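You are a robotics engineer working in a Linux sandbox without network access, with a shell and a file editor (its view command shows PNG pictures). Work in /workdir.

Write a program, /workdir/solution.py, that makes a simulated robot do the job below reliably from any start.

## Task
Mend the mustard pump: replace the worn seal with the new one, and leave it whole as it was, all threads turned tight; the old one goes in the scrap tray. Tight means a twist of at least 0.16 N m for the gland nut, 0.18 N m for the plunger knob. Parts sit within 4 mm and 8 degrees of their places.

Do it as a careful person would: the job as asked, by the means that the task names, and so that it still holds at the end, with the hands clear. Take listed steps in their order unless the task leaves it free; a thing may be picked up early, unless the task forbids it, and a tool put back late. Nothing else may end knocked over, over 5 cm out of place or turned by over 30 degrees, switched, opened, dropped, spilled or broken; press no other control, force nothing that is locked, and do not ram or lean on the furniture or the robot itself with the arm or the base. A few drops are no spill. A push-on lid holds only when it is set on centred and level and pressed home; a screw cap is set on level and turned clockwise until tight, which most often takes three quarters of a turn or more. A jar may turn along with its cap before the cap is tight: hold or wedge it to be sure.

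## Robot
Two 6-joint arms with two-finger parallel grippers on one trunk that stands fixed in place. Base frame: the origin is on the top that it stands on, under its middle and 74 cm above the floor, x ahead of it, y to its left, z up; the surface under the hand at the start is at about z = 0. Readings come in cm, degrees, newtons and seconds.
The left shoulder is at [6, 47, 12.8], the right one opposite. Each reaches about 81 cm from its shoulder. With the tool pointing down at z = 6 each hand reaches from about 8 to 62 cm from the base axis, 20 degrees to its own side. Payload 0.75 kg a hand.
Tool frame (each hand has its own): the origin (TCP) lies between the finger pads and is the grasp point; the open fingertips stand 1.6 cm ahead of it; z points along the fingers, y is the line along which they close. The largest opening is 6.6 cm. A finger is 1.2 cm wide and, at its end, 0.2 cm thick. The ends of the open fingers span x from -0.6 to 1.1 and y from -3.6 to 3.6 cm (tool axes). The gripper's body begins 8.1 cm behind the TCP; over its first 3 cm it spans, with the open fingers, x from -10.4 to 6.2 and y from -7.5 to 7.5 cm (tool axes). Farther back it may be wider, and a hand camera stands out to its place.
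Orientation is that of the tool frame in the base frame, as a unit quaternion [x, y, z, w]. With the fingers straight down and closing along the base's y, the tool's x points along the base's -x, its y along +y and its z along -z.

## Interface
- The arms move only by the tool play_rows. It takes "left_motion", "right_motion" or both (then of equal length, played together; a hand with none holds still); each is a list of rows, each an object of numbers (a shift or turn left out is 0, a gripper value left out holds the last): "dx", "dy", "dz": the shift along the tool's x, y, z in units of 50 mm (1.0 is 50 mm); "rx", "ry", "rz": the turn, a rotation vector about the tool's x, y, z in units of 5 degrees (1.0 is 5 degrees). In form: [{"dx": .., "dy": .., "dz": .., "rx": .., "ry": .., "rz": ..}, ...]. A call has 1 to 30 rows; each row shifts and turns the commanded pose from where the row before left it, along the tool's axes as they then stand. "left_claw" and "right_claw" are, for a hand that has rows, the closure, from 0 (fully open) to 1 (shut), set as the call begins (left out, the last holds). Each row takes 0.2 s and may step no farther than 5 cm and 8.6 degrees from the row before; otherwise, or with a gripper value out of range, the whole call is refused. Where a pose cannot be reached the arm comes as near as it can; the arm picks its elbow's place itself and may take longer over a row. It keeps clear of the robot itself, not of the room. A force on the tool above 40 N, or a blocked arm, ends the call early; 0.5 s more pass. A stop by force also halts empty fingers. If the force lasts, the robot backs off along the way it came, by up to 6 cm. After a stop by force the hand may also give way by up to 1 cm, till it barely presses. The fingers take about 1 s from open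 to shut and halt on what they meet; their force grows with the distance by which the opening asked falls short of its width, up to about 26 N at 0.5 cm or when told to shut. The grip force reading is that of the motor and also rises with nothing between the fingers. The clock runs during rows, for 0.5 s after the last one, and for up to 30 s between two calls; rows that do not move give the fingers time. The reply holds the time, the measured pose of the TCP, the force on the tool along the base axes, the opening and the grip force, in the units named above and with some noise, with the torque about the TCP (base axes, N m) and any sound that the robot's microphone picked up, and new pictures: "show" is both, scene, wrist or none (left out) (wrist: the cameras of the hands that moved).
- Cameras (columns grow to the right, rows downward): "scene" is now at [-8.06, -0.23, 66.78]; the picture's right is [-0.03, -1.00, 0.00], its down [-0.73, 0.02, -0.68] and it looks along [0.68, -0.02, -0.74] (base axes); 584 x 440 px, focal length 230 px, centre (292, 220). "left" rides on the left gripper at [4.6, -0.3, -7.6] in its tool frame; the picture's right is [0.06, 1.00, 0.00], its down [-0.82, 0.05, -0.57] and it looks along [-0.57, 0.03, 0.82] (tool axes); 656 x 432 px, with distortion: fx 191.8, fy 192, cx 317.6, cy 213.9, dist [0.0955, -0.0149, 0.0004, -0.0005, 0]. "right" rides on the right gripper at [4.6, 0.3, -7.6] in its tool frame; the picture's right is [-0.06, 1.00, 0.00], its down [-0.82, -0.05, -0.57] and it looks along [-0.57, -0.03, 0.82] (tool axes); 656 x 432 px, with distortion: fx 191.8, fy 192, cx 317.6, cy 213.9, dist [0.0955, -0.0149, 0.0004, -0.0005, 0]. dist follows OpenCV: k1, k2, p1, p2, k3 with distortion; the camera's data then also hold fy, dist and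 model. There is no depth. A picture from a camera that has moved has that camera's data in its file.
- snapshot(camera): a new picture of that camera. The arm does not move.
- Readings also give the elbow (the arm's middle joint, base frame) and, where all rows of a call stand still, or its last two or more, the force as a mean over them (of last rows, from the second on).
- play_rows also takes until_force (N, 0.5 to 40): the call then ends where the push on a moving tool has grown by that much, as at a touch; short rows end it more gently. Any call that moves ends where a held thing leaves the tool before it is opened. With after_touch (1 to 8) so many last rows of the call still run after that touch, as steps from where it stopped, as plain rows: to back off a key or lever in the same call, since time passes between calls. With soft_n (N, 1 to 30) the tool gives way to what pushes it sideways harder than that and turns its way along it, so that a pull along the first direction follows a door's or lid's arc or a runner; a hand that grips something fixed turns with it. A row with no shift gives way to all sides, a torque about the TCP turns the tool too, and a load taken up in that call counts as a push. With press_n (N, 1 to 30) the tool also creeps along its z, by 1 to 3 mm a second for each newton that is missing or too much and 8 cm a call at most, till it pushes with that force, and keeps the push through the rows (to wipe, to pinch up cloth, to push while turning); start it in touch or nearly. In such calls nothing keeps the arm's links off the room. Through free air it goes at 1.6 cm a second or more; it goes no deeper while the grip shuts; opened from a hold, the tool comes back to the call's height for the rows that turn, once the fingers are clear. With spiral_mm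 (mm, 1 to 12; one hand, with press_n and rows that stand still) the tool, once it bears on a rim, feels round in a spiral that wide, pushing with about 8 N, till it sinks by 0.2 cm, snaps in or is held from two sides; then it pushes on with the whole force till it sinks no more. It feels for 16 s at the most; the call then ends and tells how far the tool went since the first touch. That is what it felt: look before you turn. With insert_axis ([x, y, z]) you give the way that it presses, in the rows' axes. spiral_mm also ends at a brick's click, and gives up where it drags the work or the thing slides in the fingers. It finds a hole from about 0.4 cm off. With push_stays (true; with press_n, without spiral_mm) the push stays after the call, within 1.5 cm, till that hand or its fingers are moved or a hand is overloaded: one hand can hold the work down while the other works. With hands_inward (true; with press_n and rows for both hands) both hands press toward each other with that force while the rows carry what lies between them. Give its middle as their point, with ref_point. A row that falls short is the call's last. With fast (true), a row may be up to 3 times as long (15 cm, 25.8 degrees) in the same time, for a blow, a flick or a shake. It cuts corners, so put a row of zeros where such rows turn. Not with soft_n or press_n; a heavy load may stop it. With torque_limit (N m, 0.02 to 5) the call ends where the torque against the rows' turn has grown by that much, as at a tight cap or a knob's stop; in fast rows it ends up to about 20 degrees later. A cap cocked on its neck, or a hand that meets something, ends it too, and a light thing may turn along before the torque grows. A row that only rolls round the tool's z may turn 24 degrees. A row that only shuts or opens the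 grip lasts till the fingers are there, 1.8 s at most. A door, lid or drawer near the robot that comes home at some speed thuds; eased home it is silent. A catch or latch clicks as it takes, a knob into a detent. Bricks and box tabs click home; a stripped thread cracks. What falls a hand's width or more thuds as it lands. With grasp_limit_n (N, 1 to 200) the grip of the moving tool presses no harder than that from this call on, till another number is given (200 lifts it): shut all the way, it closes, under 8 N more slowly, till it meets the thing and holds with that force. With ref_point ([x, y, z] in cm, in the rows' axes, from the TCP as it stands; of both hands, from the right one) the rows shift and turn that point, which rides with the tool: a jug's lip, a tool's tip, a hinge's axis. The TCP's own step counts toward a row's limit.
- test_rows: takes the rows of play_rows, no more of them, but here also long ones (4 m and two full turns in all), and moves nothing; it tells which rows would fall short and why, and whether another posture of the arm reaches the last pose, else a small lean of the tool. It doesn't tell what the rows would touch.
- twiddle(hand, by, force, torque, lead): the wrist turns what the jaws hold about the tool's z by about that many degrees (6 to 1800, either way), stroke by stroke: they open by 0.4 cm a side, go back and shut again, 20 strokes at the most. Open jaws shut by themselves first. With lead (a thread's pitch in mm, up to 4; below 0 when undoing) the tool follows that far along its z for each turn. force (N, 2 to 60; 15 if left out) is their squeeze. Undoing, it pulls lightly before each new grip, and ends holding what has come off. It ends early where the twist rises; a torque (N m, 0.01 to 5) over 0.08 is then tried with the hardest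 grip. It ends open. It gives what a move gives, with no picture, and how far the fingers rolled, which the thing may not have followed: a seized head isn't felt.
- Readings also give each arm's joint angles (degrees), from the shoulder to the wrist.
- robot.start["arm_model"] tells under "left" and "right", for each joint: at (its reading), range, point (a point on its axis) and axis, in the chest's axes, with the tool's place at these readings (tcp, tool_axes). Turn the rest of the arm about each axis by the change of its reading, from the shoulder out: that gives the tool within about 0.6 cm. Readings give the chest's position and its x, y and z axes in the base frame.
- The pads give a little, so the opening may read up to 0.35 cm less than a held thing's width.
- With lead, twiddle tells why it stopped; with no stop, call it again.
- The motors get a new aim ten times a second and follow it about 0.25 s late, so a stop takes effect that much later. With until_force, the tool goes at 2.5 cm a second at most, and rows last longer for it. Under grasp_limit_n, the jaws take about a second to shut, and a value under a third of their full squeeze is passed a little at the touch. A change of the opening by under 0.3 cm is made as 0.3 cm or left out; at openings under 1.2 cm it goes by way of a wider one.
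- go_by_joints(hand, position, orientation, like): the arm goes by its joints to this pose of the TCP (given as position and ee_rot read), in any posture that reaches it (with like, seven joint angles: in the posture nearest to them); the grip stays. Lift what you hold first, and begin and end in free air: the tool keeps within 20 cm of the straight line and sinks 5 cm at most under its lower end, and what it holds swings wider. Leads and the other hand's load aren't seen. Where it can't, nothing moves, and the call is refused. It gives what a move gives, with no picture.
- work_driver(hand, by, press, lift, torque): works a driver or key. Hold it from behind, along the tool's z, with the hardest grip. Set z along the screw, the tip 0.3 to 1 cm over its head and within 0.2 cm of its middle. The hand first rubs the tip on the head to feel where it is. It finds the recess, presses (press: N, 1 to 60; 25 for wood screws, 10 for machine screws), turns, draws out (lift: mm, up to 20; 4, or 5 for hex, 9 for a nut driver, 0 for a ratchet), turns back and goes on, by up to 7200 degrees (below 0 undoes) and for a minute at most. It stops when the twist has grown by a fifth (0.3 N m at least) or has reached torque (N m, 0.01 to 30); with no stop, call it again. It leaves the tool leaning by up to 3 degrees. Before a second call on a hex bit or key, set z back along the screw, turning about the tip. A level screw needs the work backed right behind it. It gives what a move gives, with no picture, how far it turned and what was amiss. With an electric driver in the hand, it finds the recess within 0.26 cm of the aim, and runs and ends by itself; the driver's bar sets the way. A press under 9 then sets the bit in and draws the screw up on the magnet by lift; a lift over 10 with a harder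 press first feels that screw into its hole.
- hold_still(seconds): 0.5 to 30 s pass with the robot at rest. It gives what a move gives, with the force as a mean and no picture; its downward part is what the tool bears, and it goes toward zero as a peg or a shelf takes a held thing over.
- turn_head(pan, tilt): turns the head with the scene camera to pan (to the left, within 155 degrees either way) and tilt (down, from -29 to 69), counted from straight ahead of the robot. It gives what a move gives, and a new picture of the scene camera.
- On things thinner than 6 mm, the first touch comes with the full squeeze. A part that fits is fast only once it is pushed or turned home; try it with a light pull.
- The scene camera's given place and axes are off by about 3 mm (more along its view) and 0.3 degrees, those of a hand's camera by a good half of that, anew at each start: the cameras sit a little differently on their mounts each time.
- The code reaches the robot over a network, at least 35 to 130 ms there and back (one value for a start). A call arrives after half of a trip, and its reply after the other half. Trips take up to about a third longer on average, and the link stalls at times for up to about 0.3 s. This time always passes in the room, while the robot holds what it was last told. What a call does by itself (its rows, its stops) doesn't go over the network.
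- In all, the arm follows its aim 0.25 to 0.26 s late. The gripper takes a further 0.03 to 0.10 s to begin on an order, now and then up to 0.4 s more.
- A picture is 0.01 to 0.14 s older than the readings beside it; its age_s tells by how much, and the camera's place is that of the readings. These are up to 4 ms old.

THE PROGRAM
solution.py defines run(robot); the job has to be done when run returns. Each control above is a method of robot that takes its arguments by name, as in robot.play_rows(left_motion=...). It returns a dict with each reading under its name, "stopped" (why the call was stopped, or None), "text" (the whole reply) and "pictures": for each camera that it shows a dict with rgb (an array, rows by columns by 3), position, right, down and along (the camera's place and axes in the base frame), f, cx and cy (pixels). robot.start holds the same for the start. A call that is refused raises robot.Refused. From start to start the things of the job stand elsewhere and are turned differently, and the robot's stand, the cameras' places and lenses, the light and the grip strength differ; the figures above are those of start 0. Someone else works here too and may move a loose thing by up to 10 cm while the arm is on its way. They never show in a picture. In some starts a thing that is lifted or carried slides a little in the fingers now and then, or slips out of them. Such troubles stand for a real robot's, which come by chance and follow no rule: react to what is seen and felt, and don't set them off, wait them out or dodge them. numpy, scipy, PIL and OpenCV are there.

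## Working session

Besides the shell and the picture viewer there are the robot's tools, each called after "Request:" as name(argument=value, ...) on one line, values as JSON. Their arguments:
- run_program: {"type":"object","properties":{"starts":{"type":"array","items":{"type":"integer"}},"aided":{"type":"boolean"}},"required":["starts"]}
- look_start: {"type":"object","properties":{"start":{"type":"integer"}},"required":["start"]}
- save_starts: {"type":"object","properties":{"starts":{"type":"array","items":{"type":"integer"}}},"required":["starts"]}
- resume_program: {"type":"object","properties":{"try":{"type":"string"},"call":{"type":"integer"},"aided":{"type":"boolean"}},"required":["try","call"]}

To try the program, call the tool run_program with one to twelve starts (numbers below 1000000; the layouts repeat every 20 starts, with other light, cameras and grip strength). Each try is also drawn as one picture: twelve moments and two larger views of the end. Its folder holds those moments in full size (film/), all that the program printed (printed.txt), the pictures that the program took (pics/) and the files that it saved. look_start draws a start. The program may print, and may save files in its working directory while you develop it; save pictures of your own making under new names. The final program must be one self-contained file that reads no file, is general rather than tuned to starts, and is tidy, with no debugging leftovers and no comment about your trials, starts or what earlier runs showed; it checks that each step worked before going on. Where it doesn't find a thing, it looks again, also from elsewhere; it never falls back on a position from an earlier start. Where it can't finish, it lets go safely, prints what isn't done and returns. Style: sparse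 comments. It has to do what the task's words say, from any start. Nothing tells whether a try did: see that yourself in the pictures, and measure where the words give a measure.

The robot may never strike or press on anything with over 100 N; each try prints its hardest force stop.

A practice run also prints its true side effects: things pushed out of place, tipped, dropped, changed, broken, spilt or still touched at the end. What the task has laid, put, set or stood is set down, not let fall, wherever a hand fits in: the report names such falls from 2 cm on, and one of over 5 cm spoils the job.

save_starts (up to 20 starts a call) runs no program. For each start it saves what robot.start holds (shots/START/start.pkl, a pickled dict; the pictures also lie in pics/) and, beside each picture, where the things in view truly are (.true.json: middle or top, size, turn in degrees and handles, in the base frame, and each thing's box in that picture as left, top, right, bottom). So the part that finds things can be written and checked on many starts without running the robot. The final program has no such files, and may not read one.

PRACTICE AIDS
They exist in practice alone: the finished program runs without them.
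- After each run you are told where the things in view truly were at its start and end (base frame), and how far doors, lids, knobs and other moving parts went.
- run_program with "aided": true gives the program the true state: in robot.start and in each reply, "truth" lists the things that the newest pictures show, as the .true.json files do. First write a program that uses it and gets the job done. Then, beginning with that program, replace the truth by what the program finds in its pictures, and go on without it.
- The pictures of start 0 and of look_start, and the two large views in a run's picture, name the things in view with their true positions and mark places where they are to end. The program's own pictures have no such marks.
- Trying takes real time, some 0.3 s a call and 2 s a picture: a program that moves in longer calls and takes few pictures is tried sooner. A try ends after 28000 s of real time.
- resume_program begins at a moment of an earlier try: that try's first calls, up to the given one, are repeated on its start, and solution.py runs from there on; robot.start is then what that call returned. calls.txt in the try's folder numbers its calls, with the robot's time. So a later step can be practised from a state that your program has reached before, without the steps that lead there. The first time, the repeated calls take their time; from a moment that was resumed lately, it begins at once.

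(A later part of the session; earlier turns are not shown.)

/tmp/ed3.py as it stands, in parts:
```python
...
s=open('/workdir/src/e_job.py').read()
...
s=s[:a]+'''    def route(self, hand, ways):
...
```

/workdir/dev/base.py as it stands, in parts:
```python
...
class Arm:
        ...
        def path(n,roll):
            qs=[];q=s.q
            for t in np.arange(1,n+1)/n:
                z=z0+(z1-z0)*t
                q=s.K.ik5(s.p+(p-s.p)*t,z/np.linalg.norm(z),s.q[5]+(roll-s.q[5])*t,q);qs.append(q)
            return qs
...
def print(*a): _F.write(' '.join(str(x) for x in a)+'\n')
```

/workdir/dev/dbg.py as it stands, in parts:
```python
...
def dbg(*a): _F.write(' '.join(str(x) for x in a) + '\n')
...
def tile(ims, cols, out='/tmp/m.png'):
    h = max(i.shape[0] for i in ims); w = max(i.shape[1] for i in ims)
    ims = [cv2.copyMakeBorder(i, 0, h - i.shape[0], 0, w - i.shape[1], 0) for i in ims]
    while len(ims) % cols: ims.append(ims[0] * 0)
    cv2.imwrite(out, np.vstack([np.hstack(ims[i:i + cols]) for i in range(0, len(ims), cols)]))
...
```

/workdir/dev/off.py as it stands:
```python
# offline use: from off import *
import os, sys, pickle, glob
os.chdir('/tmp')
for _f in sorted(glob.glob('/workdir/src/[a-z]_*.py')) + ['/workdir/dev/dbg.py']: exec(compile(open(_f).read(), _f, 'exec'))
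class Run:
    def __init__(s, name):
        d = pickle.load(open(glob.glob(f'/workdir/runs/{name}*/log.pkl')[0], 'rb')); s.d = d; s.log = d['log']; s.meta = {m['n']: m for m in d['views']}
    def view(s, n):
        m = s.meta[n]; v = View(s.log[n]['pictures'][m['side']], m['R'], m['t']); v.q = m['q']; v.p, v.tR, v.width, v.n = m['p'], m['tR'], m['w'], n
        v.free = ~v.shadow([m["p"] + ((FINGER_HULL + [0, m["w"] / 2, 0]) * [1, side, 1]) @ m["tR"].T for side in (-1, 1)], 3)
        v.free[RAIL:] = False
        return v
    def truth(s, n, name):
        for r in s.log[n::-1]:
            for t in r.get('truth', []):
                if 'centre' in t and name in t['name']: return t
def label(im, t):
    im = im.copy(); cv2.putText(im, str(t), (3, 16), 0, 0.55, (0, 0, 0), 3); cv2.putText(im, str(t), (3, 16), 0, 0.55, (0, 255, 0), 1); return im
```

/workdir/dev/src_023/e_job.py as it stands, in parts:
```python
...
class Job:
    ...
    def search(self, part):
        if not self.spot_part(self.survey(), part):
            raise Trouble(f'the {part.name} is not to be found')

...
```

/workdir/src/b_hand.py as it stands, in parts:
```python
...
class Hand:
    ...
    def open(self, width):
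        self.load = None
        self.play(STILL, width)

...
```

View /tmp/m.png

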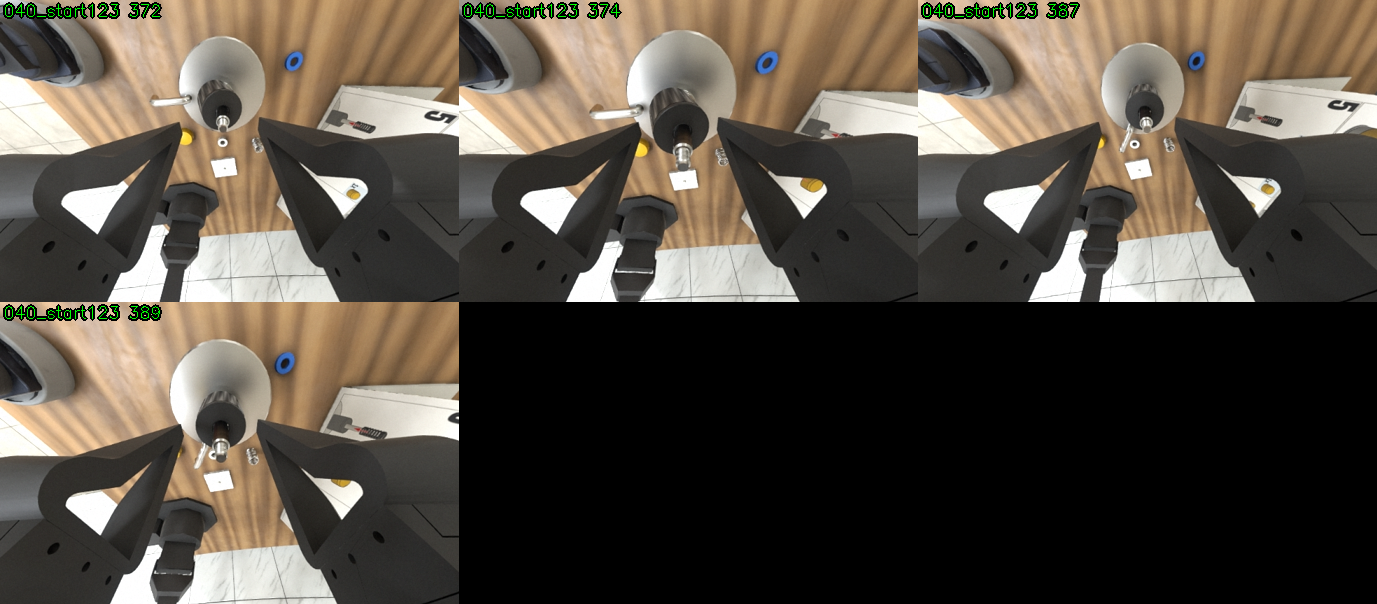

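```bash
cd /workdir; f(){ echo "######## $1 trial $2"; awk "/==== trial $2/,/==== trial $(($2+1))/" runs/040_start$1/dbg.txt | awk '/DROP/,0' | grep -v "^ *> \|!! \(pick\|remove\)\|hover() ->\|open(" | sed 's/\[at None[^]]*\]\]//' | cut -c1-200 | head -$3; }; f 122 1 40; f 124 2 36; f 132 1 30; f 134 1 24
```

```text
######## 122 trial 1
DROP bush 4.5 47 pump [29.9   2.32  0.  ]
LANDED  T[32.8, 5.8, 11.1]/0/-108.0
== checkpoint d1 call 287
   288 t588 spot_part(view288, [29.9   2.32  0.  ]) -> ([26.51  4.59 11.  ], [26.51 -0.31 11.  ], [33.05  5.59 11.  ], [43.03  8.44  0.6 ])  T[32.8, 5.8, 11.1]/0/-108.0
    289 ASTRAY [-1.05 -1.17  0.74] at [24.82  5.38 17.09] sag [ 0.23  0.21 -1.18 -0.32  0.29  0.17] elbow 99
     290 t596 spot_part(view290, [26.51  4.59 11.  ], 14) -> () [at [26.51  4.59 11.  ] [0. 0. 1.]] T[32.8, 5.8, 11.1]/0/-108.0
    290 t596 examine(view290) -> True s0.72 [at [24.94  5.23 11.65] [ 0.85 -0.53  0.  ]] T[32.8, 5.8, 11.1]/0/-108.0
     292 t606 spot_part(view292, [24.94  5.23 11.65], 14) -> () [at [24.94  5.23 11.65] [ 0.85 -0.53  0.  ]] T[32.8, 5.8, 11.1]/0/-108.0
    292 t606 examine(view292) -> False s0.00 [at [24.94  5.23 11.65] [ 0.85 -0.53  0.  ]] T[32.8, 5.8, 11.1]/0/-108.0
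  296 touch to [24.06  5.77 12.48] err [ 0.09 -0.02  0.12] Fz 1.4
  !! close_on: the fingers closed to 0.0 cm, which is not the bush
    305 ASTRAY [-0.92 -0.81  0.8 ] at [20.25  6.73 17.62] sag [ 0.3  -0.57 -1.06  0.06  0.54 -0.63] elbow 111
     306 t640 spot_part(view306, [24.94  5.23 11.65], 14) -> () [at [24.94  5.23 11.65] [ 0.85 -0.53  0.  ]] T[32.8, 5.8, 11.1]/0/-108.0
    306 t640 examine(view306) -> False s0.00 [at [24.94  5.23 11.65] [ 0.85 -0.53  0.  ]] T[32.8, 5.8, 11.1]/0/-108.0
   309 t651 spot_part(view309, [24.94  5.23 11.65]) -> ([26.4   4.42 11.  ], [26.56 -0.27 11.  ], [33.01  5.6  11.  ], [33.88  0.47 11.  ], [43.19  8.36  0.6 ])  T[32.8, 5.8, 11.1]/0/-108.0
     311 t661 spot_part(view311, [26.4   4.42 11.  ], 14) -> () [at [26.4   4.42 11.  ] [0. 0. 1.]] T[32.8, 5.8, 11.1]/0/-108.0
    311 t661 examine(view311) -> True s0.72 [at [24.96  5.28 11.64] [ 0.85 -0.53  0.  ]] T[32.8, 5.8, 11.1]/0/-108.0
     313 t673 spot_part(view313, [24.96  5.28 11.64], 14) -> () [at [24.96  5.28 11.64] [ 0.85 -0.53  0.  ]] T[32.8, 5.8, 11.1]/0/-108.0
    313 t673 examine(view313) -> False s0.00 [at [24.96  5.28 11.64] [ 0.85 -0.53  0.  ]] T[32.8, 5.8, 11.1]/0/-108.0
  317 touch to [24.09  5.83 12.48] err [ 0.07 -0.01  0.06] Fz -0.1
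  !! close_on: the fingers closed to 0.0 cm, which is not the bush
    326 ASTRAY [-0.68 -0.65  0.74] at [20.54  6.98 17.56] sag [ 0.22 -0.32 -1.18  0.03  0.29 -0.47] elbow 111
     327 t708 spot_part(view327, [24.96  5.28 11.64], 14) -> () [at [24.96  5.28 11.64] [ 0.85 -0.53  0.  ]] T[32.8, 5.8, 11.1]/0/-108.0
    327 t708 examine(view327) -> False s0.00 [at [24.96  5.28 11.64] [ 0.85 -0.53  0.  ]] T[32.8, 5.8, 11.1]/0/-108.0
   330 t720 spot_part(view330, [24.96  5.28 11.64]) -> ([26.1   4.51 11.  ], [26.49 -0.26 11.  ], [32.95  5.64 11.  ], [43.03  8.44  0.6 ])  T[32.8, 5.8, 11.1]/0/-108.0
     332 t730 spot_part(view332, [26.1   4.51 11.  ], 14) -> () [at [26.1   4.51 11.  ] [0. 0. 1.]] T[32.8, 5.8, 11.1]/0/-108.0
    332 t730 examine(view332) -> True s0.79 [at [25.25  5.5  11.64] [ 0.82 -0.57  0.  ]] T[32.8, 5.8, 11.1]/0/-108.0
     334 t741 spot_part(view334, [25.25  5.5  11.64], 14) -> ([16.01 12.93  0.6 ]) [at [25.25  5.5  11.64] [ 0.82 -0.57  0.  ]] T[32.8, 5.8, 11.1]/0/-108.0
    334 t741 examine(view334) -> True s0.65 [at [24.87  4.49 11.66] [ 0.92 -0.39  0.  ]] T[32.8, 5.8, 11.1]/0/-108.0
     339 t763 spot_part(view339, [26.49 -0.26 11.  ], 14) -> ([28.98 -1.2  11.  ]) [at [26.49 -0.26 11.  ] [0. 0. 1.]] T[32.8, 5.8, 11.1]/0/-108.0
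    339 t763 examine(view339) -> True s0.84 [at [25.41  0.41 11.67] [-0.87 -0.5   0.  ]] T[32.8, 5.8, 11.1]/0/-108.0
  346 touch to [25.82 -0.32 12.71] err [-0.06  0.08  0.05] Fz -0.5
  !! close_on: the fingers closed to 0.0 cm, which is not the bush
     355 t811 spot_part(view355, [25.41  0.41 11.67], 14) -> () [at [25.41  0.41 11.67] [-0.87 -0.5   0.  ]] T[32.8, 5.8, 11.1]/0/-108.0
    355 t811 examine(view355) -> False s0.00 [at [25.41  0.41 11.67] [-0.87 -0.5   0.  ]] T[32.8, 5.8, 11.1]/0/-108.0
   358 t824 spot_part(view358, [25.41  0.41 11.67]) -> ([26.59 -0.33 11.  ], [26.42  4.67 11.  ], [33.88  0.47 11.  ], [33.01  5.57 11.  ], [43.19  8.36  0.6 ])  T[32.8, 5.8, 11.1]/0/-108.0
     360 t835 spot_part(view360, [26.59 -0.33 11.  ], 14) -> ([30.5 -1.4 11. ], [28.5  4.4 11. ]) [at [26.59 -0.33 11.  ] [0. 0. 1.]] T[32.8, 5.8, 11.1]/0/-108.0
    360 t835 examine(view360) -> True s0.63 [at [25.22  0.6  11.67] [ 0.92  0.39 -0.  ]] T[32.8, 5.8, 11.1]/0/-108.0
     362 t844 spot_part(view362, [25.22  0.6  11.67], 14) -> () [at [25.22  0.6  11.67] [ 0.92  0.39 -0.  ]] T[32.8, 5.8, 11.1]/0/-108.0
    362 t844 examine(view362) -> False s0.00 [at [25.22  0.6  11.67] [ 0.92  0.39 -0.  ]] T[32.8, 5.8, 11.1]/0/-108.0
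######## 124 trial 2
DROP gland nut 7.5 96 pump [29.43  1.72 -0.  ]
LANDED  T[33.3, 20.9, 2.2]/90/-60.0
== checkpoint d2 call 308
   309 t640 spot_part(view309, [29.43  1.73 -0.  ]) -> ([33.4  20.93  1.9 ])  T[33.3, 20.9, 2.2]/90/-60.0
     311 t647 spot_part(view311, [33.4  20.93  1.9 ], 14) -> ([32.81 21.14  1.9 ]) [at [33.4  20.93  1.9 ] [0. 0. 1.]] T[33.3, 20.9, 2.2]/90/-60.0
    311 t647 examine(view311) -> True s1.40 [at [33.06 20.59  2.21] [ 0.87  0.48 -0.  ]] T[33.3, 20.9, 2.2]/90/-60.0
  316 touch to [33.2  20.33  2.91] err [0.11 0.08 0.11] Fz 4.7
  !! close_on: the fingers closed to 3.27 cm, which is not the gland nut
     324 t675 spot_part(view324, [33.06 20.59  2.21], 14) -> ([32.24 20.78  1.9 ]) [at [33.06 20.59  2.21] [ 0.87  0.48 -0.  ]] T[33.0, 20.3, 2.1]/90/-61.0
    324 t675 examine(view324) -> True s1.45 [at [32.77 20.03  2.14] [ 0.88  0.48 -0.  ]] T[33.0, 20.3, 2.1]/90/-61.0
  328 touch to [32.92 19.77  2.84] err [ 0.06 -0.    0.02] Fz 4.0
  !! close_on: the fingers closed to 3.27 cm, which is not the gland nut
     336 t700 spot_part(view336, [32.77 20.03  2.14], 14) -> ([31.77 20.61  1.9 ]) [at [32.77 20.03  2.14] [ 0.88  0.48 -0.  ]] T[32.6, 20.1, 2.1]/90/-60.0
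    336 t700 examine(view336) -> True s1.36 [at [32.41 19.82  2.16] [ 0.87  0.49 -0.  ]] T[32.6, 20.1, 2.1]/90/-60.0
   338 t709 spot_part(view338, [32.77 20.03  2.14]) -> ([32.59 20.35  1.9 ])  T[32.6, 20.1, 2.1]/90/-60.0
    340 ASTRAY [ 0.33 -1.02  0.79] at [33.01 19.04 10.19] sag [-0.09 -0.21 -1.12 -0.31  0.21 -0.61] elbow 102
     341 t717 spot_part(view341, [32.59 20.35  1.9 ], 14) -> ([31.43 20.91  1.9 ]) [at [32.59 20.35  1.9 ] [0. 0. 1.]] T[32.6, 20.1, 2.1]/90/-60.0
    341 t717 examine(view341) -> True s1.35 [at [32.36 19.82  2.18] [-0.87 -0.49  0.  ]] T[32.6, 20.1, 2.1]/90/-60.0
    344 t730 see_pump(view344) -> Fit([29.23  1.91 -0.02] tilt [0.01 0.01] lv [10.4] share [0.97])
   344 t730 on_rod() -> False  T[32.6, 20.1, 2.1]/90/-60.0
   348 ASTRAY [ 0.13 -0.2  -1.35] at [29.37  1.71 23.65] sag [-0.09 -1.18  1.56  0.16 -0.63 -0.61] elbow 30
   351 t753 spot_part(view347, [32.77 20.03  2.14]) -> ([32.29 20.86  1.9 ])  T[32.6, 20.1, 2.1]/90/-60.0
     354 t765 spot_part(view354, [32.29 20.86  1.9 ], 14) -> ([32.02 20.52  1.9 ]) [at [32.29 20.86  1.9 ] [0. 0. 1.]] T[32.6, 20.1, 2.1]/90/-60.0
    354 t765 examine(view354) -> True s1.67 [at [32.31 19.74  2.04] [-0.9  -0.43  0.  ]] T[32.6, 20.1, 2.1]/90/-60.0
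   355 t769 spot_part(view349, [32.77 20.03  2.14]) -> ([28.34  4.35 12.3 ])  T[32.6, 20.1, 2.1]/90/-60.0
     358 t777 spot_part(view358, [28.34  4.35 12.3 ], 14) -> () [at [28.34  4.35 12.3 ] [0. 0. 1.]] T[32.6, 20.1, 2.1]/90/-60.0
    358 t777 examine(view358) -> False s0.00 [at [28.34  4.35 12.3 ] [0. 0. 1.]] T[32.6, 20.1, 2.1]/90/-60.0
   358 t777 spot_part(view351, [32.77 20.03  2.14]) -> ([32.24 20.82  1.9 ])  T[32.6, 20.1, 2.1]/90/-60.0
   360 t783 spot_part(view360, [32.77 20.03  2.14]) -> ([32.29 20.65  1.9 ])  T[32.6, 20.1, 2.1]/90/-60.0
   362 t787 spot_part(view362, [32.77 20.03  2.14]) -> ([31.34 20.77  1.9 ])  T[32.6, 20.1, 2.1]/90/-60.0
   364 t793 spot_part(view364, [32.77 20.03  2.14]) -> ([31.88 20.78  1.9 ])  T[32.6, 20.1, 2.1]/90/-60.0
   366 t800 spot_part(view366, [32.77 20.03  2.14]) -> ([31.68 20.82  1.9 ])  T[32.6, 20.1, 2.1]/90/-60.0
   369 t809 spot_part(view369, [32.77 20.03  2.14]) -> ([30.63 22.07  1.9 ])  T[32.6, 20.1, 2.1]/90/-60.0
     372 t819 spot_part(view372, [30.63 22.07  1.9 ], 14) -> ([32.26 20.51  1.9 ]) [at [30.63 22.07  1.9 ] [0. 0. 1.]] T[32.6, 20.1, 2.1]/90/-60.0
    372 t819 examine(view372) -> True s1.20 [at [32.12 20.57  1.97] [0. 0. 1.]] T[32.6, 20.1, 2.1]/90/-60.0
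   375 t832 spot_part(view375, [32.77 20.03  2.14]) -> ()  T[32.6, 20.1, 2.1]/90/-60.0
######## 132 trial 1
DROP bush 2.0 22 pump [24.89 -2.96  0.  ]
LANDED  T[29.1, -1.6, 11.8]/90/-73.0
== checkpoint d1 call 285
   286 t595 spot_part(view286, [24.89 -2.96  0.  ]) -> ([21.17 -0.85 11.  ], [21.27 -5.35 11.  ], [28.56 -5.32 11.  ], [29.03 -0.98 11.  ], [39.14 -1.39  0.6 ])  T[29.1, -1.6, 11.8]/90/-73.0
     288 t606 spot_part(view288, [21.17 -0.85 11.  ], 14) -> ([24.46  0.59 11.  ]) [at [21.17 -0.85 11.  ] [0. 0. 1.]] T[29.1, -1.6, 11.8]/90/-73.0
    288 t606 examine(view288) -> True s0.59 [at [20.28 -1.88 11.66] [ 0.92 -0.4   0.  ]] T[29.1, -1.6, 11.8]/90/-73.0
     290 t616 spot_part(view290, [20.28 -1.88 11.66], 14) -> () [at [20.28 -1.88 11.66] [ 0.92 -0.4   0.  ]] T[29.1, -1.6, 11.8]/90/-73.0
    290 t616 examine(view290) -> True s0.70 [at [19.59 -4.12 11.66] [ 0.96  0.26 -0.  ]] T[29.1, -1.6, 11.8]/90/-73.0
     292 t624 spot_part(view292, [19.59 -4.12 11.66], 14) -> ([22.33 -5.73 11.  ], [22.41 -0.5  11.  ]) [at [19.59 -4.12 11.66] [ 0.96  0.26 -0.  ]] T[29.1, -1.6, 11.8]/90/-73.0
    292 t624 examine(view292) -> True s0.68 [at [18.86 -3.06 11.63] [0. 1. 0.]] T[29.1, -1.6, 11.8]/90/-73.0
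     295 t632 spot_part(view295, [18.86 -3.06 11.63], 14) -> ([21.9  -1.93 11.  ], [23.58 -5.18 11.  ]) [at [18.86 -3.06 11.63] [0. 1. 0.]] T[29.1, -1.6, 11.8]/90/-73.0
    295 t632 examine(view295) -> True s0.77 [at [19.5  -2.49 11.61] [-1.   -0.01 -0.  ]] T[29.1, -1.6, 11.8]/90/-73.0
     298 t644 spot_part(view298, [19.5  -2.49 11.61], 14) -> ([22.19 -0.4  11.  ], [21.98 -5.45 11.  ]) [at [19.5  -2.49 11.61] [-1.   -0.01 -0.  ]] T[29.1, -1.6, 11.8]/90/-73.0
    298 t644 examine(view298) -> True s0.77 [at [20.72 -6.51 11.66] [-0.81 -0.59 -0.  ]] T[29.1, -1.6, 11.8]/90/-73.0
  303 touch to [20.05 -7.   12.7 ] err [-0.02  0.15 -0.14] Fz 0.4
  !! close_on: the fingers closed to 0.0 cm, which is not the bush
     313 t690 spot_part(view313, [20.72 -6.51 11.66], 14) -> () [at [20.72 -6.51 11.66] [-0.81 -0.59 -0.  ]] T[29.1, -1.6, 11.8]/90/-73.0
    313 t690 examine(view313) -> False s0.00 [at [20.72 -6.51 11.66] [-0.81 -0.59 -0.  ]] T[29.1, -1.6, 11.8]/90/-73.0
   316 t703 spot_part(view316, [20.72 -6.51 11.66]) -> ([21.31 -5.35 11.  ], [21.23 -0.84 11.  ], [28.56 -5.32 11.  ], [29.03 -0.98 11.  ], [39.14 -1.39  0.6 ])  T[29.1, -1.6, 11.8]/90/-73.0
     318 t712 spot_part(view318, [21.31 -5.35 11.  ], 14) -> () [at [21.31 -5.35 11.  ] [0. 0. 1.]] T[29.1, -1.6, 11.8]/90/-73.0
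    318 t712 examine(view318) -> True s0.69 [at [20.11 -5.73 11.68] [0.89 0.45 0.  ]] T[29.1, -1.6, 11.8]/90/-73.0
  324 touch to [19.36 -6.11 12.72] err [-0.04  0.16  0.1 ] Fz 6.7
  !! close_on: the fingers closed to 0.0 cm, which is not the bush
     334 t760 spot_part(view334, [20.11 -5.73 11.68], 14) -> () [at [20.11 -5.73 11.68] [0.89 0.45 0.  ]] T[28.9, -1.8, 11.8]/90/-78.0
    334 t760 examine(view334) -> False s0.00 [at [20.11 -5.73 11.68] [0.89 0.45 0.  ]] T[28.9, -1.8, 11.8]/90/-78.0
   337 t771 spot_part(view337, [20.11 -5.73 11.68]) -> ([21.11 -4.94 11.  ], [21.26 -0.84 11.  ], [28.08 -5.26 11.  ])  T[28.9, -1.8, 11.8]/90/-78.0
     339 t781 spot_part(view339, [21.11 -4.94 11.  ], 14) -> () [at [21.11 -4.94 11.  ] [0. 0. 1.]] T[28.9, -1.8, 11.8]/90/-78.0
    339 t781 examine(view339) -> True s0.73 [at [19.99 -6.08 11.64] [0.84 0.54 0.  ]] T[28.9, -1.8, 11.8]/90/-78.0
     341 t792 spot_part(view341, [19.99 -6.08 11.64], 14) -> () [at [19.99 -6.08 11.64] [0.84 0.54 0.  ]] T[28.9, -1.8, 11.8]/90/-78.0
    341 t792 examine(view341) -> False s0.00 [at [19.99 -6.08 11.64] [0.84 0.54 0.  ]] T[28.9, -1.8, 11.8]/90/-78.0
######## 134 trial 1
DROP bush 1.0 127 pump [28.97  6.67 -0.  ]
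LANDED  T[28.7, 23.8, 1.2]/151/168.0
== checkpoint d1 call 259
   260 t513 spot_part(view260, [28.98  6.66 -0.  ]) -> ([25.03  4.05 11.  ], [28.54 23.83  0.6 ])  T[28.7, 23.8, 1.2]/151/168.0
     262 t523 spot_part(view262, [25.03  4.05 11.  ], 14) -> ([29.38  2.93 11.  ]) [at [25.03  4.05 11.  ] [0. 0. 1.]] T[28.7, 23.8, 1.2]/151/168.0
    262 t523 examine(view262) -> True s0.62 [at [24.44  5.01 11.65] [0.9  0.44 0.  ]] T[28.7, 23.8, 1.2]/151/168.0
    264 ASTRAY [-1.24 -0.    0.16] at [24.76 47.   33.16] sag [ 0.49  0.13 -1.54 -0.41  0.38 -0.12] elbow 96
  270 touch to [24.81  4.26 12.69] err [0.07 0.01 0.08] Fz 1.9
  !! close_on: the fingers closed to 0.0 cm, which is not the bush
     279 t573 spot_part(view279, [24.44  5.01 11.65], 14) -> ([29.61  3.11 11.  ]) [at [24.44  5.01 11.65] [0.9  0.44 0.  ]] T[28.7, 23.8, 1.2]/151/168.0
    279 t573 examine(view279) -> True s0.74 [at [24.84  5.35 11.65] [ 0.94  0.33 -0.  ]] T[28.7, 23.8, 1.2]/151/168.0
     283 t594 spot_part(view283, [24.84  5.35 11.65], 14) -> () [at [24.84  5.35 11.65] [ 0.94  0.33 -0.  ]] T[28.7, 23.8, 1.2]/151/168.0
    283 t594 examine(view283) -> False s0.00 [at [24.84  5.35 11.65] [ 0.94  0.33 -0.  ]] T[28.7, 23.8, 1.2]/151/168.0
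  289 touch to [24.15  5.12 12.77] err [-0.2  -0.01 -0.09] Fz 9.1
  !! close_on: the fingers closed to 0.99 cm, which is not the bush
 293 ASTRAY [-1.3  -0.73 -0.57] at [21.44  3.4  15.82] sag [-0.21 -0.42  0.23  0.67 -0.41 -0.64] elbow 76
     298 t629 spot_part(view298, [24.84  5.35 11.65], 14) -> ([18.28 14.83  0.6 ]) [at [24.84  5.35 11.65] [ 0.94  0.33 -0.  ]] T[28.7, 23.8, 1.2]/151/168.0
    298 t629 examine(view298) -> False s0.00 [at [24.84  5.35 11.65] [ 0.94  0.33 -0.  ]] T[28.7, 23.8, 1.2]/151/168.0
   300 t642 spot_part(view300, [24.84  5.35 11.65]) -> ([23.04  4.08 11.  ], [23.24  8.85 11.  ], [30.87  9.06 11.  ], [28.54 23.86  0.6 ])  T[28.7, 23.8, 1.2]/151/168.0
     302 t653 spot_part(view302, [23.04  4.08 11.  ], 14) -> ([27.5  2.4 11. ]) [at [23.04  4.08 11.  ] [0. 0. 1.]] T[28.7, 23.8, 1.2]/151/168.0
    302 t653 examine(view302) -> True s0.73 [at [21.29  3.68 11.66] [ 0.37 -0.93  0.  ]] T[28.7, 23.8, 1.2]/151/168.0
     306 t671 spot_part(view306, [21.29  3.68 11.66], 14) -> ([31.2   6.24 11.  ]) [at [21.29  3.68 11.66] [ 0.37 -0.93  0.  ]] T[28.7, 23.8, 1.2]/151/168.0
    306 t671 examine(view306) -> False s0.00 [at [21.29  3.68 11.66] [ 0.37 -0.93  0.  ]] T[28.7, 23.8, 1.2]/151/168.0
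  310 touch to [21.66  2.72 12.5 ] err [ 0.36 -0.23  0.43] Fz 5.5
```

```bash
cd /workdir; python3 - <<'E'
import re,glob,numpy as np
from collections import defaultdict
S=defaultdict(list)
for f in glob.glob('/workdir/runs/0[34]*/dbg.txt'):
    if f.split('/')[-2][:3]<'034': continue
    part=None
    for l in open(f):
        m=re.search(r'> (?:pick|find) \(\w+, ([\w ]+)\)',l)
        if m: part=m.group(1)
        m=re.search(r'examine\(view(\d+)\) -> True s([\d.]+) \[at \[([^\]]*)\] \[([^\]]*)\]\] T\[([^\]]*)\]',l)
        if m:
            c=np.array(m.group(3).split(),float); t=np.array(m.group(5).split(','),float)
            S[(part,'lid' if c[2]>9 else 'table',bool(np.linalg.norm(c-t)<1.5))].append((float(m.group(2)),f.split('/')[-2][:3]+'_'+f.split('/')[-2][9:],m.group(1)))
for k in sorted(S,key=str):
    v=sorted(S[k]); print(k,len(v),'low',v[:6] if k[2] else '', 'high',v[-6:] if not k[2] else '')
E
grep -n -B14 -A14 "force on the tool passed" runs/040_start138/dbg.txt | cut -c1-220 | head -50
```

```text
('bush', 'lid', False) 34 low  high [(0.79, '040_134', '323'), (0.82, '040_127', '415'), (0.84, '040_122', '339'), (0.86, '040_127', '356'), (0.92, '040_121', '296'), (0.93, '040_137', '297')]
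('bush', 'lid', True) 6 low [(0.84, '040_120', '288'), (0.98, '040_125', '457'), (1.1, '040_125', '461'), (1.12, '040_138', '309'), (1.31, '040_138', '307'), (1.32, '040_124', '280')] high 
('bush', 'table', False) 6 low  high [(1.08, '040_123', '297'), (1.35, '040_121', '298'), (1.35, '040_121', '301'), (1.47, '040_121', '321'), (1.69, '040_123', '314'), (1.7, '040_123', '299')]
('bush', 'table', True) 69 low [(1.14, '040_122', '275'), (1.2, '038_93', '266'), (1.22, '035_53', '271'), (1.26, '034_45', '307'), (1.28, '040_127', '421'), (1.33, '038_85', '255')] high 
('gland nut', 'lid', False) 4 low  high [(0.82, '040_121', '501'), (1.08, '040_132', '478'), (1.24, '040_121', '364'), (1.31, '040_123', '344')]
('gland nut', 'lid', True) 4 low [(1.43, '040_125', '493'), (1.62, '040_125', '496'), (1.73, '040_137', '331'), (1.8, '040_137', '333')] high 
('gland nut', 'table', False) 13 low  high [(1.55, '040_134', '436'), (1.58, '040_134', '374'), (1.59, '040_134', '361'), (1.61, '040_134', '431'), (1.7, '040_134', '468'), (1.71, '040_134', '452')]
('gland nut', 'table', True) 77 low [(1.2, '040_124', '372'), (1.35, '040_124', '341'), (1.36, '040_124', '336'), (1.39, '040_124', '384'), (1.4, '040_124', '311'), (1.45, '040_124', '324')] high 
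('new seal', 'lid', False) 6 low  high [(1.46, '040_127', '556'), (1.81, '040_121', '613'), (1.82, '040_127', '572'), (1.96, '040_121', '611'), (1.98, '040_127', '575'), (1.98, '040_137', '505')]
('new seal', 'lid', True) 1 low [(1.86, '040_138', '410')] high 
('new seal', 'table', False) 10 low  high [(1.84, '040_125', '583'), (1.84, '040_127', '589'), (1.84, '040_134', '523'), (1.84, '040_134', '525'), (1.85, '040_125', '569'), (1.86, '040_137', '519')]
('new seal', 'table', True) 141 low [(1.48, '040_122', '578'), (1.49, '039_104', '227'), (1.51, '039_102', '234'), (1.51, '039_87', '245'), (1.52, '034_59', '226'), (1.52, '035_67', '213')] high 
('plunger knob', 'lid', False) 1 low  high [(1.5, '040_127', '500')]
('plunger knob', 'table', False) 8 low  high [(1.68, '040_134', '486'), (1.7, '040_127', '514'), (1.72, '040_125', '532'), (1.74, '040_121', '579'), (1.87, '040_123', '434'), (1.87, '040_125', '548')]
('plunger knob', 'table', True) 75 low [(1.32, '038_84', '500'), (1.33, '040_124', '416'), (1.33, '040_126', '383'), (1.36, '038_84', '475'), (1.44, '040_122', '529'), (1.48, '040_122', '494')] high 
('spring', 'lid', False) 12 low  high [(1.29, '040_121', '661'), (1.34, '040_121', '684'), (1.39, '040_121', '663'), (1.4, '040_121', '645'), (1.43, '040_121', '667'), (1.43, '040_122', '634')]
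('spring', 'lid', True) 5 low [(1.17, '040_122', '655'), (1.45, '040_122', '653'), (1.46, '040_124', '568'), (1.66, '040_138', '268'), (1.72, '040_124', '564')] high 
('spring', 'table', False) 7 low  high [(1.34, '040_121', '704'), (1.46, '040_134', '688'), (1.49, '040_134', '686'), (1.5, '040_137', '572'), (1.52, '040_137', '553'), (1.64, '040_134', '705')]
('spring', 'table', True) 107 low [(1.04, '040_124', '495'), (1.12, '040_138', '447'), (1.13, '040_134', '229'), (1.14, '040_124', '260'), (1.18, '040_120', '256'), (1.24, '040_124', '492')] high 
('worn seal', 'table', True) 123 low [(1.27, '035_57', '215'), (1.29, '035_57', '212'), (1.32, '040_137', '214'), (1.33, '035_76', '487'), (1.34, '035_53', '228'), (1.34, '035_53', '242')] high 
(None, 'table', True) 264 low [(1.18, '038_93', '192'), (1.23, '035_53', '201'), (1.23, '038_85', '186'), (1.31, '040_125', '186'), (1.33, '034_45', '236'), (1.33, '038_89', '186')] high 
478-   610 t1243 close_on([24.33 -8.06 13.47], [0. 0. 1.], 200) ->  [held [0.05 0.   0.75] 0] T[24.5, -8.1, 13.4]/0/-55.0 p [24.28 -8.04 14.22] r -100 w 4.22 Fz 6.9 Tz 0.03
479-   614 t1248 open(5.61) ->  p [24.26 -8.02 14.22] r -97 w 5.64 Fz -0.3 Tz 0.01
480-  614 t1248 tighten() -> True [lv 11.57] T[24.5, -8.1, 13.4]/0/-59.0
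481-  615 t1248 see_pump(view615) -> Fit([24.21 -8.02 -0.02] tilt [ 0.36 -0.11] lv [10.4  11.58] share [0.88 0.55]) [lv 11.55] T[24.5, -8.1, 13.4]/0/-59.0
482-== checkpoint 9 call 616
483-====  fitting the spring
484-> install (spring)
485- > fetch (right, spring)
486-  > pick (right, spring)
487-   > find (right, spring)
488-     617 t1253 open(3.65) ->  p [24.47 -8.22 24.47] r -97 w 3.63 Fz -4.1 Tz 0.01
489-      620 t1264 spot_part(view620, [ 30.22 -23.48   1.02], 14) -> () [at [ 30.22 -23.48   1.02] [ 0.02  1.   -0.  ]] T[30.3, -23.7, 1.1]/90/-2.0
490-     620 t1264 examine(view620) -> True s1.49 [at [ 30.23 -23.1    0.99] [ 0.05  1.   -0.  ]] T[30.3, -23.7, 1.1]/90/-2.0
491-    620 t1264 hover() -> [ 24.05   7.11 138.97  68.43  37.84  56.72] [at [ 30.23 -23.1    0.99] [ 0.05  1.   -0.  ]] T[30.3, -23.7, 1.1]/90/-2.0
492:   ! 622 play_rows stopped in row 5 (right hand): the force on the tool passed its limit at 40 N (the readings are from after the stop); the commanded pose is now the measured one stopped in row 5 (right hand): the f
493:  !! pick: the right arm was stopped: stopped in row 5 (right hand): the force on the tool passed its limit at 40 N (the readings are from after the stop); the commanded pose is now the measured one
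494: !! fetch: the right arm was stopped: stopped in row 5 (right hand): the force on the tool passed its limit at 40 N (the readings are from after the stop); the commanded pose is now the measured one
495:!! install: the right arm was stopped: stopped in row 5 (right hand): the force on the tool passed its limit at 40 N (the readings are from after the stop); the commanded pose is now the measured one
496-> recover ()
497- > survey ()
498-> install (spring)
499- > fetch (right, spring)
500-  > pick (right, spring)
501-   > find (right, spring)
502-     627 t1282 open(3.65) ->  p [ 26.14 -47.18  32.7 ] r -0 w 3.63 Fz -7.9 Tz 0.04
503-      629 t1288 spot_part(view629, [ 30.23 -23.1    0.99], 14) -> ([ 30.19 -23.36   1.95]) [at [ 30.23 -23.1    0.99] [ 0.05  1.   -0.  ]] T[30.3, -23.7, 1.1]/90/-2.0
504-     629 t1288 examine(view629) -> True s1.71 [at [ 30.3  -23.11   0.96] [ 0.03  1.   -0.  ]] T[30.3, -23.7, 1.1]/90/-2.0
505-    629 t1288 hover() -> [ 23.77   7.48 138.51  67.71  38.45  56.49] [at [ 30.3  -23.11   0.96] [ 0.03  1.   -0.  ]] T[30.3, -23.7, 1.1]/90/-2.0
506-   632 touch to [ 30.27 -23.75   1.44] err [ 0.15 -0.29  0.27] Fz 22.8
507-   633 t1296 close_on([ 30.3  -23.11   0.96], [ 0.03  1.   -0.  ], 20) ->  [held [-0.11 -0.    0.89] -51] T[30.5, -23.5, 1.1]/90/-4.0 p [ 30.55 -23.59   1.72] r 56 w 2.11 Fz 12.5 Tz -0.13
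508-  > set_down (right, [20])
509-   634 t1297 stance([20]) -> [109.76  10.83 141.46 -54.58  67.33 149.02] [held [-0.11 -0.    0.89] -51] T[30.6, -24.8, 5.0]/90/-3.0
```

```bash
cd /workdir; f(){ echo "######## $1 trial $2"; awk "/==== trial $2/,/==== trial $(($2+1))/" runs/040_start$1/dbg.txt | awk '/DROP/,0' | grep -v "^ *> \|!! \(pick\|remove\)\|open(" | sed 's/\[at None[^]]*\]\]//; s/ T\[.*//' | cut -c1-170 | head -$3; }; f 132 3 16; f 134 4 16; f 134 2 30; f 122 3 12; f 121 2 14;  f 124 5 40
```

```text
######## 132 trial 3
DROP plunger knob 6.0 291 pump [24.56 -2.75  0.  ]
LANDED 
== checkpoint d3 call 632
   633 t1908 spot_part(view633, [24.56 -2.75  0.  ]) -> () 
    636 t1918 see_pump(view636) -> Fit([24.5  -2.91 -0.03] tilt [ 0.02 -0.  ] lv [10.4] share [0.9])
   636 t1918 on_rod() -> False 
   642 t1931 spot_part(view638, [24.51 -2.91  0.  ]) -> () 
   642 t1931 spot_part(view640, [24.51 -2.91  0.  ]) -> () 
   642 t1931 spot_part(view642, [24.51 -2.91  0.  ]) -> () 
   644 t1937 spot_part(view644, [24.51 -2.91  0.  ]) -> () 
   646 t1940 spot_part(view646, [24.51 -2.91  0.  ]) -> () 
   648 t1947 spot_part(view648, [24.51 -2.91  0.  ]) -> () 
   650 t1955 spot_part(view650, [24.51 -2.91  0.  ]) -> () 
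   653 t1963 spot_part(view653, [24.51 -2.91  0.  ]) -> () 
   655 t1967 spot_part(view655, [24.51 -2.91  0.  ]) -> () 
   657 t1973 spot_part(view657, [24.51 -2.91  0.  ]) -> () 
######## 134 trial 4
DROP new seal 3.0 180 pump [26.9  6.2 -0. ]
LANDED 
== checkpoint d4 call 538
   539 t1435 spot_part(view539, [26.9  6.2 -0. ]) -> () 
    542 t1444 see_pump(view542) -> Fit([26.73  6.5  -0.  ] tilt [ 0.01 -0.  ] lv [10.4] share [0.85])
   542 t1444 on_rod() -> False 
   549 t1466 spot_part(view545, [26.73  6.5   0.  ]) -> () 
   549 t1466 spot_part(view547, [26.73  6.5   0.  ]) -> () 
   549 t1466 spot_part(view549, [26.73  6.5   0.  ]) -> () 
   551 t1473 spot_part(view551, [26.73  6.5   0.  ]) -> () 
   553 t1477 spot_part(view553, [26.73  6.5   0.  ]) -> () 
   555 t1483 spot_part(view555, [26.73  6.5   0.  ]) -> () 
   557 t1491 spot_part(view557, [26.73  6.5   0.  ]) -> () 
   560 t1499 spot_part(view560, [26.73  6.5   0.  ]) -> () 
   562 t1503 spot_part(view562, [26.73  6.5   0.  ]) -> () 
   564 t1510 spot_part(view564, [26.73  6.5   0.  ]) -> () 
######## 134 trial 2
DROP gland nut 2.0 211 pump [26.67  6.31 -0.  ]
LANDED 
== checkpoint d2 call 358
   359 t833 spot_part(view359, [26.68  6.31  0.  ]) -> ([6.73 5.78 1.9 ]) 
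     361 t846 spot_part(view361, [6.73 5.78 1.9 ], 14) -> () [at [6.73 5.78 1.9 ] [0. 0. 1.]]
    361 t846 examine(view361) -> True s1.59 [at [6.87 6.81 2.09] [-0.38  0.93 -0.  ]]
   361 t846 hover() ->  [at [6.87 6.81 2.09] [-0.38  0.93 -0.  ]]
    363 t853 see_pump(view363) -> Fit([26.49  6.59 -0.02] tilt [ 0.02 -0.  ] lv [10.4] share [0.92])
   363 t853 on_rod() -> False 
   370 t874 spot_part(view366, [26.49  6.59  0.  ]) -> () 
   370 t874 spot_part(view368, [26.49  6.59  0.  ]) -> ([26.06  9.29 12.3 ]) 
     372 t882 spot_part(view372, [26.06  9.29 12.3 ], 14) -> () [at [26.06  9.29 12.3 ] [0. 0. 1.]]
    372 t882 examine(view372) -> False s0.00 [at [26.06  9.29 12.3 ] [0. 0. 1.]]
   372 t882 hover() ->  [at [26.06  9.29 12.3 ] [0. 0. 1.]]
   372 t882 spot_part(view370, [26.49  6.59  0.  ]) -> ([6.73 7.72 1.9 ]) 
     374 t895 spot_part(view374, [6.73 7.72 1.9 ], 14) -> ([6.35 6.48 1.9 ]) [at [6.73 7.72 1.9 ] [0. 0. 1.]]
    374 t895 examine(view374) -> True s1.58 [at [6.85 6.94 2.09] [ 0.39 -0.92 -0.  ]]
   374 t895 hover() ->  [at [6.85 6.94 2.09] [ 0.39 -0.92 -0.  ]]
   376 t905 spot_part(view376, [26.49  6.59  0.  ]) -> () 
   378 t909 spot_part(view378, [26.49  6.59  0.  ]) -> () 
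   380 t916 spot_part(view380, [26.49  6.59  0.  ]) -> ([6.41 6.48 1.9 ]) 
   383 t925 spot_part(view383, [26.49  6.59  0.  ]) -> ([4.99 1.78 1.9 ]) 
   !! hover: the left hand does not reach there
   386 t937 spot_part(view386, [26.49  6.59  0.  ]) -> () 
   388 t941 spot_part(view388, [26.49  6.59  0.  ]) -> () 
   390 t948 spot_part(view390, [26.49  6.59  0.  ]) -> ([6.75 6.7  1.9 ]) 
   392 t955 spot_part(view392, [26.49  6.59  0.  ]) -> () 
   394 t960 spot_part(view, [26.49  6.59  0.  ]) -> ([7.13 5.88 1.9 ]) 
   395 t962 spot_part(view, [26.49  6.59  0.  ]) -> () 
  !! find: the gland nut is not to be found within reach
######## 122 trial 3
DROP plunger knob 2.0 210 pump [29.03  1.81  0.  ]
LANDED 
== checkpoint d3 call 421
   422 t997 spot_part(view422, [29.03  1.81  0.  ]) -> ([8.32 4.75 0.95]) 
    423 ASTRAY [-1.36 -0.18  0.2 ] at [10.07  6.83  5.61] sag [ 0.24 -0.12 -0.9   0.31  0.16  0.57] elbow 114
     424 t1009 spot_part(view424, [8.32 4.75 0.95], 14) -> () [at [8.32 4.75 0.95] [0. 0. 1.]]
    424 t1009 examine(view424) -> False s0.00 [at [8.32 4.75 0.95] [0. 0. 1.]]
   424 t1009 hover() ->  [at [8.32 4.75 0.95] [0. 0. 1.]]
    426 t1020 see_pump(view426) -> Fit([28.9   1.76 -0.04] tilt [0. 0.] lv [10.4] share [0.83])
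   426 t1020 on_rod() -> False 
   433 t1042 spot_part(view429, [28.9   1.76  0.  ]) -> () 
   433 t1042 spot_part(view431, [28.9   1.76  0.  ]) -> () 
######## 121 trial 2
DROP gland nut 1.0 240 pump [29.77 -2.53  0.  ]
LANDED 
== checkpoint d2 call 340
   341 t706 spot_part(view341, [29.75 -2.52  0.  ]) -> ([45.6 -1.2  1.9], [46.59 -5.79  1.9 ]) 
     343 t719 spot_part(view343, [45.6 -1.2  1.9], 14) -> () [at [45.6 -1.2  1.9] [0. 0. 1.]]
    343 t719 examine(view343) -> False s0.00 [at [45.6 -1.2  1.9] [0. 0. 1.]]
   343 t719 hover() ->  [at [45.6 -1.2  1.9] [0. 0. 1.]]
     345 t731 spot_part(view345, [46.59 -5.79  1.9 ], 14) -> () [at [46.59 -5.79  1.9 ] [0. 0. 1.]]
    345 t731 examine(view345) -> False s0.00 [at [46.59 -5.79  1.9 ] [0. 0. 1.]]
   345 t731 hover() ->  [at [46.59 -5.79  1.9 ] [0. 0. 1.]]
    347 t741 see_pump(view347) -> Fit([29.37 -3.55 -0.06] tilt [ 0.01 -0.01] lv [10.4] share [0.93])
   347 t741 on_rod() -> False 
   353 t754 spot_part(view349, [29.37 -3.55  0.  ]) -> ([28.56 -1.   12.3 ], [27.15 -6.03 12.3 ], [18.23 -6.45  1.9 ]) 
     355 t760 spot_part(view355, [28.56 -1.   12.3 ], 14) -> () [at [28.56 -1.   12.3 ] [0. 0. 1.]]
######## 124 trial 5
DROP spring 6.0 52 pump [29.42  1.75 -0.  ]
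LANDED 
== checkpoint d5 call 509
   510 t1173 spot_part(view510, [29.42  1.75 -0.  ]) -> ([ 40.89 -14.04   1.95], [ 29.63 -21.9    1.95], [ 22.43 -21.72   1.95], [20.85 29.53  1.95], [ 65.04 -19.47   1.9
   !! hover: the right hand has no free way
     513 t1196 spot_part(view513, [ 29.63 -21.9    1.95], 14) -> () [at [ 29.63 -21.9    1.95] [0. 0. 1.]]
    513 t1196 examine(view513) -> False s0.00 [at [ 29.63 -21.9    1.95] [0. 0. 1.]]
   513 t1196 hover() ->  [at [ 29.63 -21.9    1.95] [0. 0. 1.]]
     516 t1207 spot_part(view516, [ 22.43 -21.72   1.95], 14) -> ([ 26.57 -21.46   1.95]) [at [ 22.43 -21.72   1.95] [0. 0. 1.]]
    516 t1207 examine(view516) -> False s0.00 [at [ 22.43 -21.72   1.95] [0. 0. 1.]]
   516 t1207 hover() ->  [at [ 22.43 -21.72   1.95] [0. 0. 1.]]
    521 t1231 see_pump(view521) -> Fit([29.2  1.9  0. ] tilt [0.01 0.  ] lv [10.4] share [0.94])
   521 t1231 on_rod() -> False 
   528 t1254 spot_part(view524, [29.21  1.9   0.  ]) -> [6] 
     530 t1263 spot_part(view530, [31.5   1.49 12.35], 14) -> () [at [31.5   1.49 12.35] [0. 0. 1.]]
    530 t1263 examine(view530) -> False s0.00 [at [31.5   1.49 12.35] [0. 0. 1.]]
   530 t1263 hover() ->  [at [31.5   1.49 12.35] [0. 0. 1.]]
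     533 t1274 spot_part(view533, [26.36  4.45 12.35], 14) -> ([30.56  4.47 12.35], [27.76  0.03 12.35]) [at [26.36  4.45 12.35] [0. 0. 1.]]
    533 t1274 examine(view533) -> False s0.00 [at [26.36  4.45 12.35] [0. 0. 1.]]
   533 t1274 hover() ->  [at [26.36  4.45 12.35] [0. 0. 1.]]
     536 t1293 spot_part(view536, [26.39 -0.9  12.35], 14) -> ([26.6   2.9  12.35]) [at [26.39 -0.9  12.35] [0. 0. 1.]]
    536 t1293 examine(view536) -> False s0.00 [at [26.39 -0.9  12.35] [0. 0. 1.]]
   536 t1293 hover() ->  [at [26.39 -0.9  12.35] [0. 0. 1.]]
   536 t1293 spot_part(view526, [29.21  1.9   0.  ]) -> ([28.35 -2.23 12.35], [ 4.57 -3.88  1.95]) 
     540 t1316 spot_part(view540, [28.35 -2.23 12.35], 14) -> () [at [28.35 -2.23 12.35] [0. 0. 1.]]
    540 t1316 examine(view540) -> False s0.00 [at [28.35 -2.23 12.35] [0. 0. 1.]]
   540 t1316 hover() ->  [at [28.35 -2.23 12.35] [0. 0. 1.]]
     542 t1332 spot_part(view542, [ 4.57 -3.88  1.95], 14) -> () [at [ 4.57 -3.88  1.95] [0. 0. 1.]]
    542 t1332 examine(view542) -> True s0.90 [at [ 3.48 -2.09  1.06] [ 0.34  0.94 -0.  ]]
   542 t1332 hover() ->  [at [ 3.48 -2.09  1.06] [ 0.34  0.94 -0.  ]]
   542 t1332 spot_part(view528, [29.21  1.9   0.  ]) -> ([28.44  5.88 12.35], [22.64 12.67  1.95]) 
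     547 t1356 spot_part(view547, [28.44  5.88 12.35], 14) -> ([26.71  3.91 12.35], [31.64  4.14 12.35]) [at [28.44  5.88 12.35] [0. 0. 1.]]
    547 t1356 examine(view547) -> True s0.92 [at [32.62  3.18 11.47] [ 0.34 -0.94  0.  ]]
   549 t1371 hover() -> [ 54.23   9.87 114.15  65.28  14.17 -79.72] [at [32.62  3.18 11.47] [ 0.34 -0.94  0.  ]]
  556 touch to [32.51  3.48 12.41] err [0.57 0.18 0.3 ] Fz 7.9
  !! close_on: the fingers closed to 3.96 cm, which is not the spring
     564 t1403 spot_part(view564, [32.62  3.18 11.47], 14) -> ([32.2   3.5  12.35]) [at [32.62  3.18 11.47] [ 0.34 -0.94  0.  ]]
    564 t1403 examine(view564) -> True s1.72 [at [32.53  3.6  11.48] [ 0.93  0.36 -0.  ]]
     568 t1416 spot_part(view568, [32.53  3.6  11.48], 14) -> ([34.35  4.2  12.35], [24.09 12.85  1.95]) [at [32.53  3.6  11.48] [ 0.93  0.36 -0.  ]]
    568 t1416 examine(view568) -> True s1.46 [at [32.7   3.56 11.4 ] [ 0.93  0.37 -0.  ]]
```

```bash
cd /tmp; cat > s6.py <<'E'
import sys; sys.path.insert(0,'/workdir/dev')
from off import *
ims=[]
for rn,ns,sc in (('040_start132',(650,),633),('040_start134',(547,),539),('040_start122',(424,),422),('040_start134',(361,),359)):
    r=Run(rn)
    ims.append(label(r.log[sc]['pictures']['scene']['rgb'][...,::-1].copy(),rn+' %d'%sc))
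    for n in ns: ims.append(label(r.view(n).rgb.astype(np.uint8)[...,::-1],rn+' %d'%n))
    del r
tile(ims,2)
E
python3 s6.py
```

```text
(no output)
```

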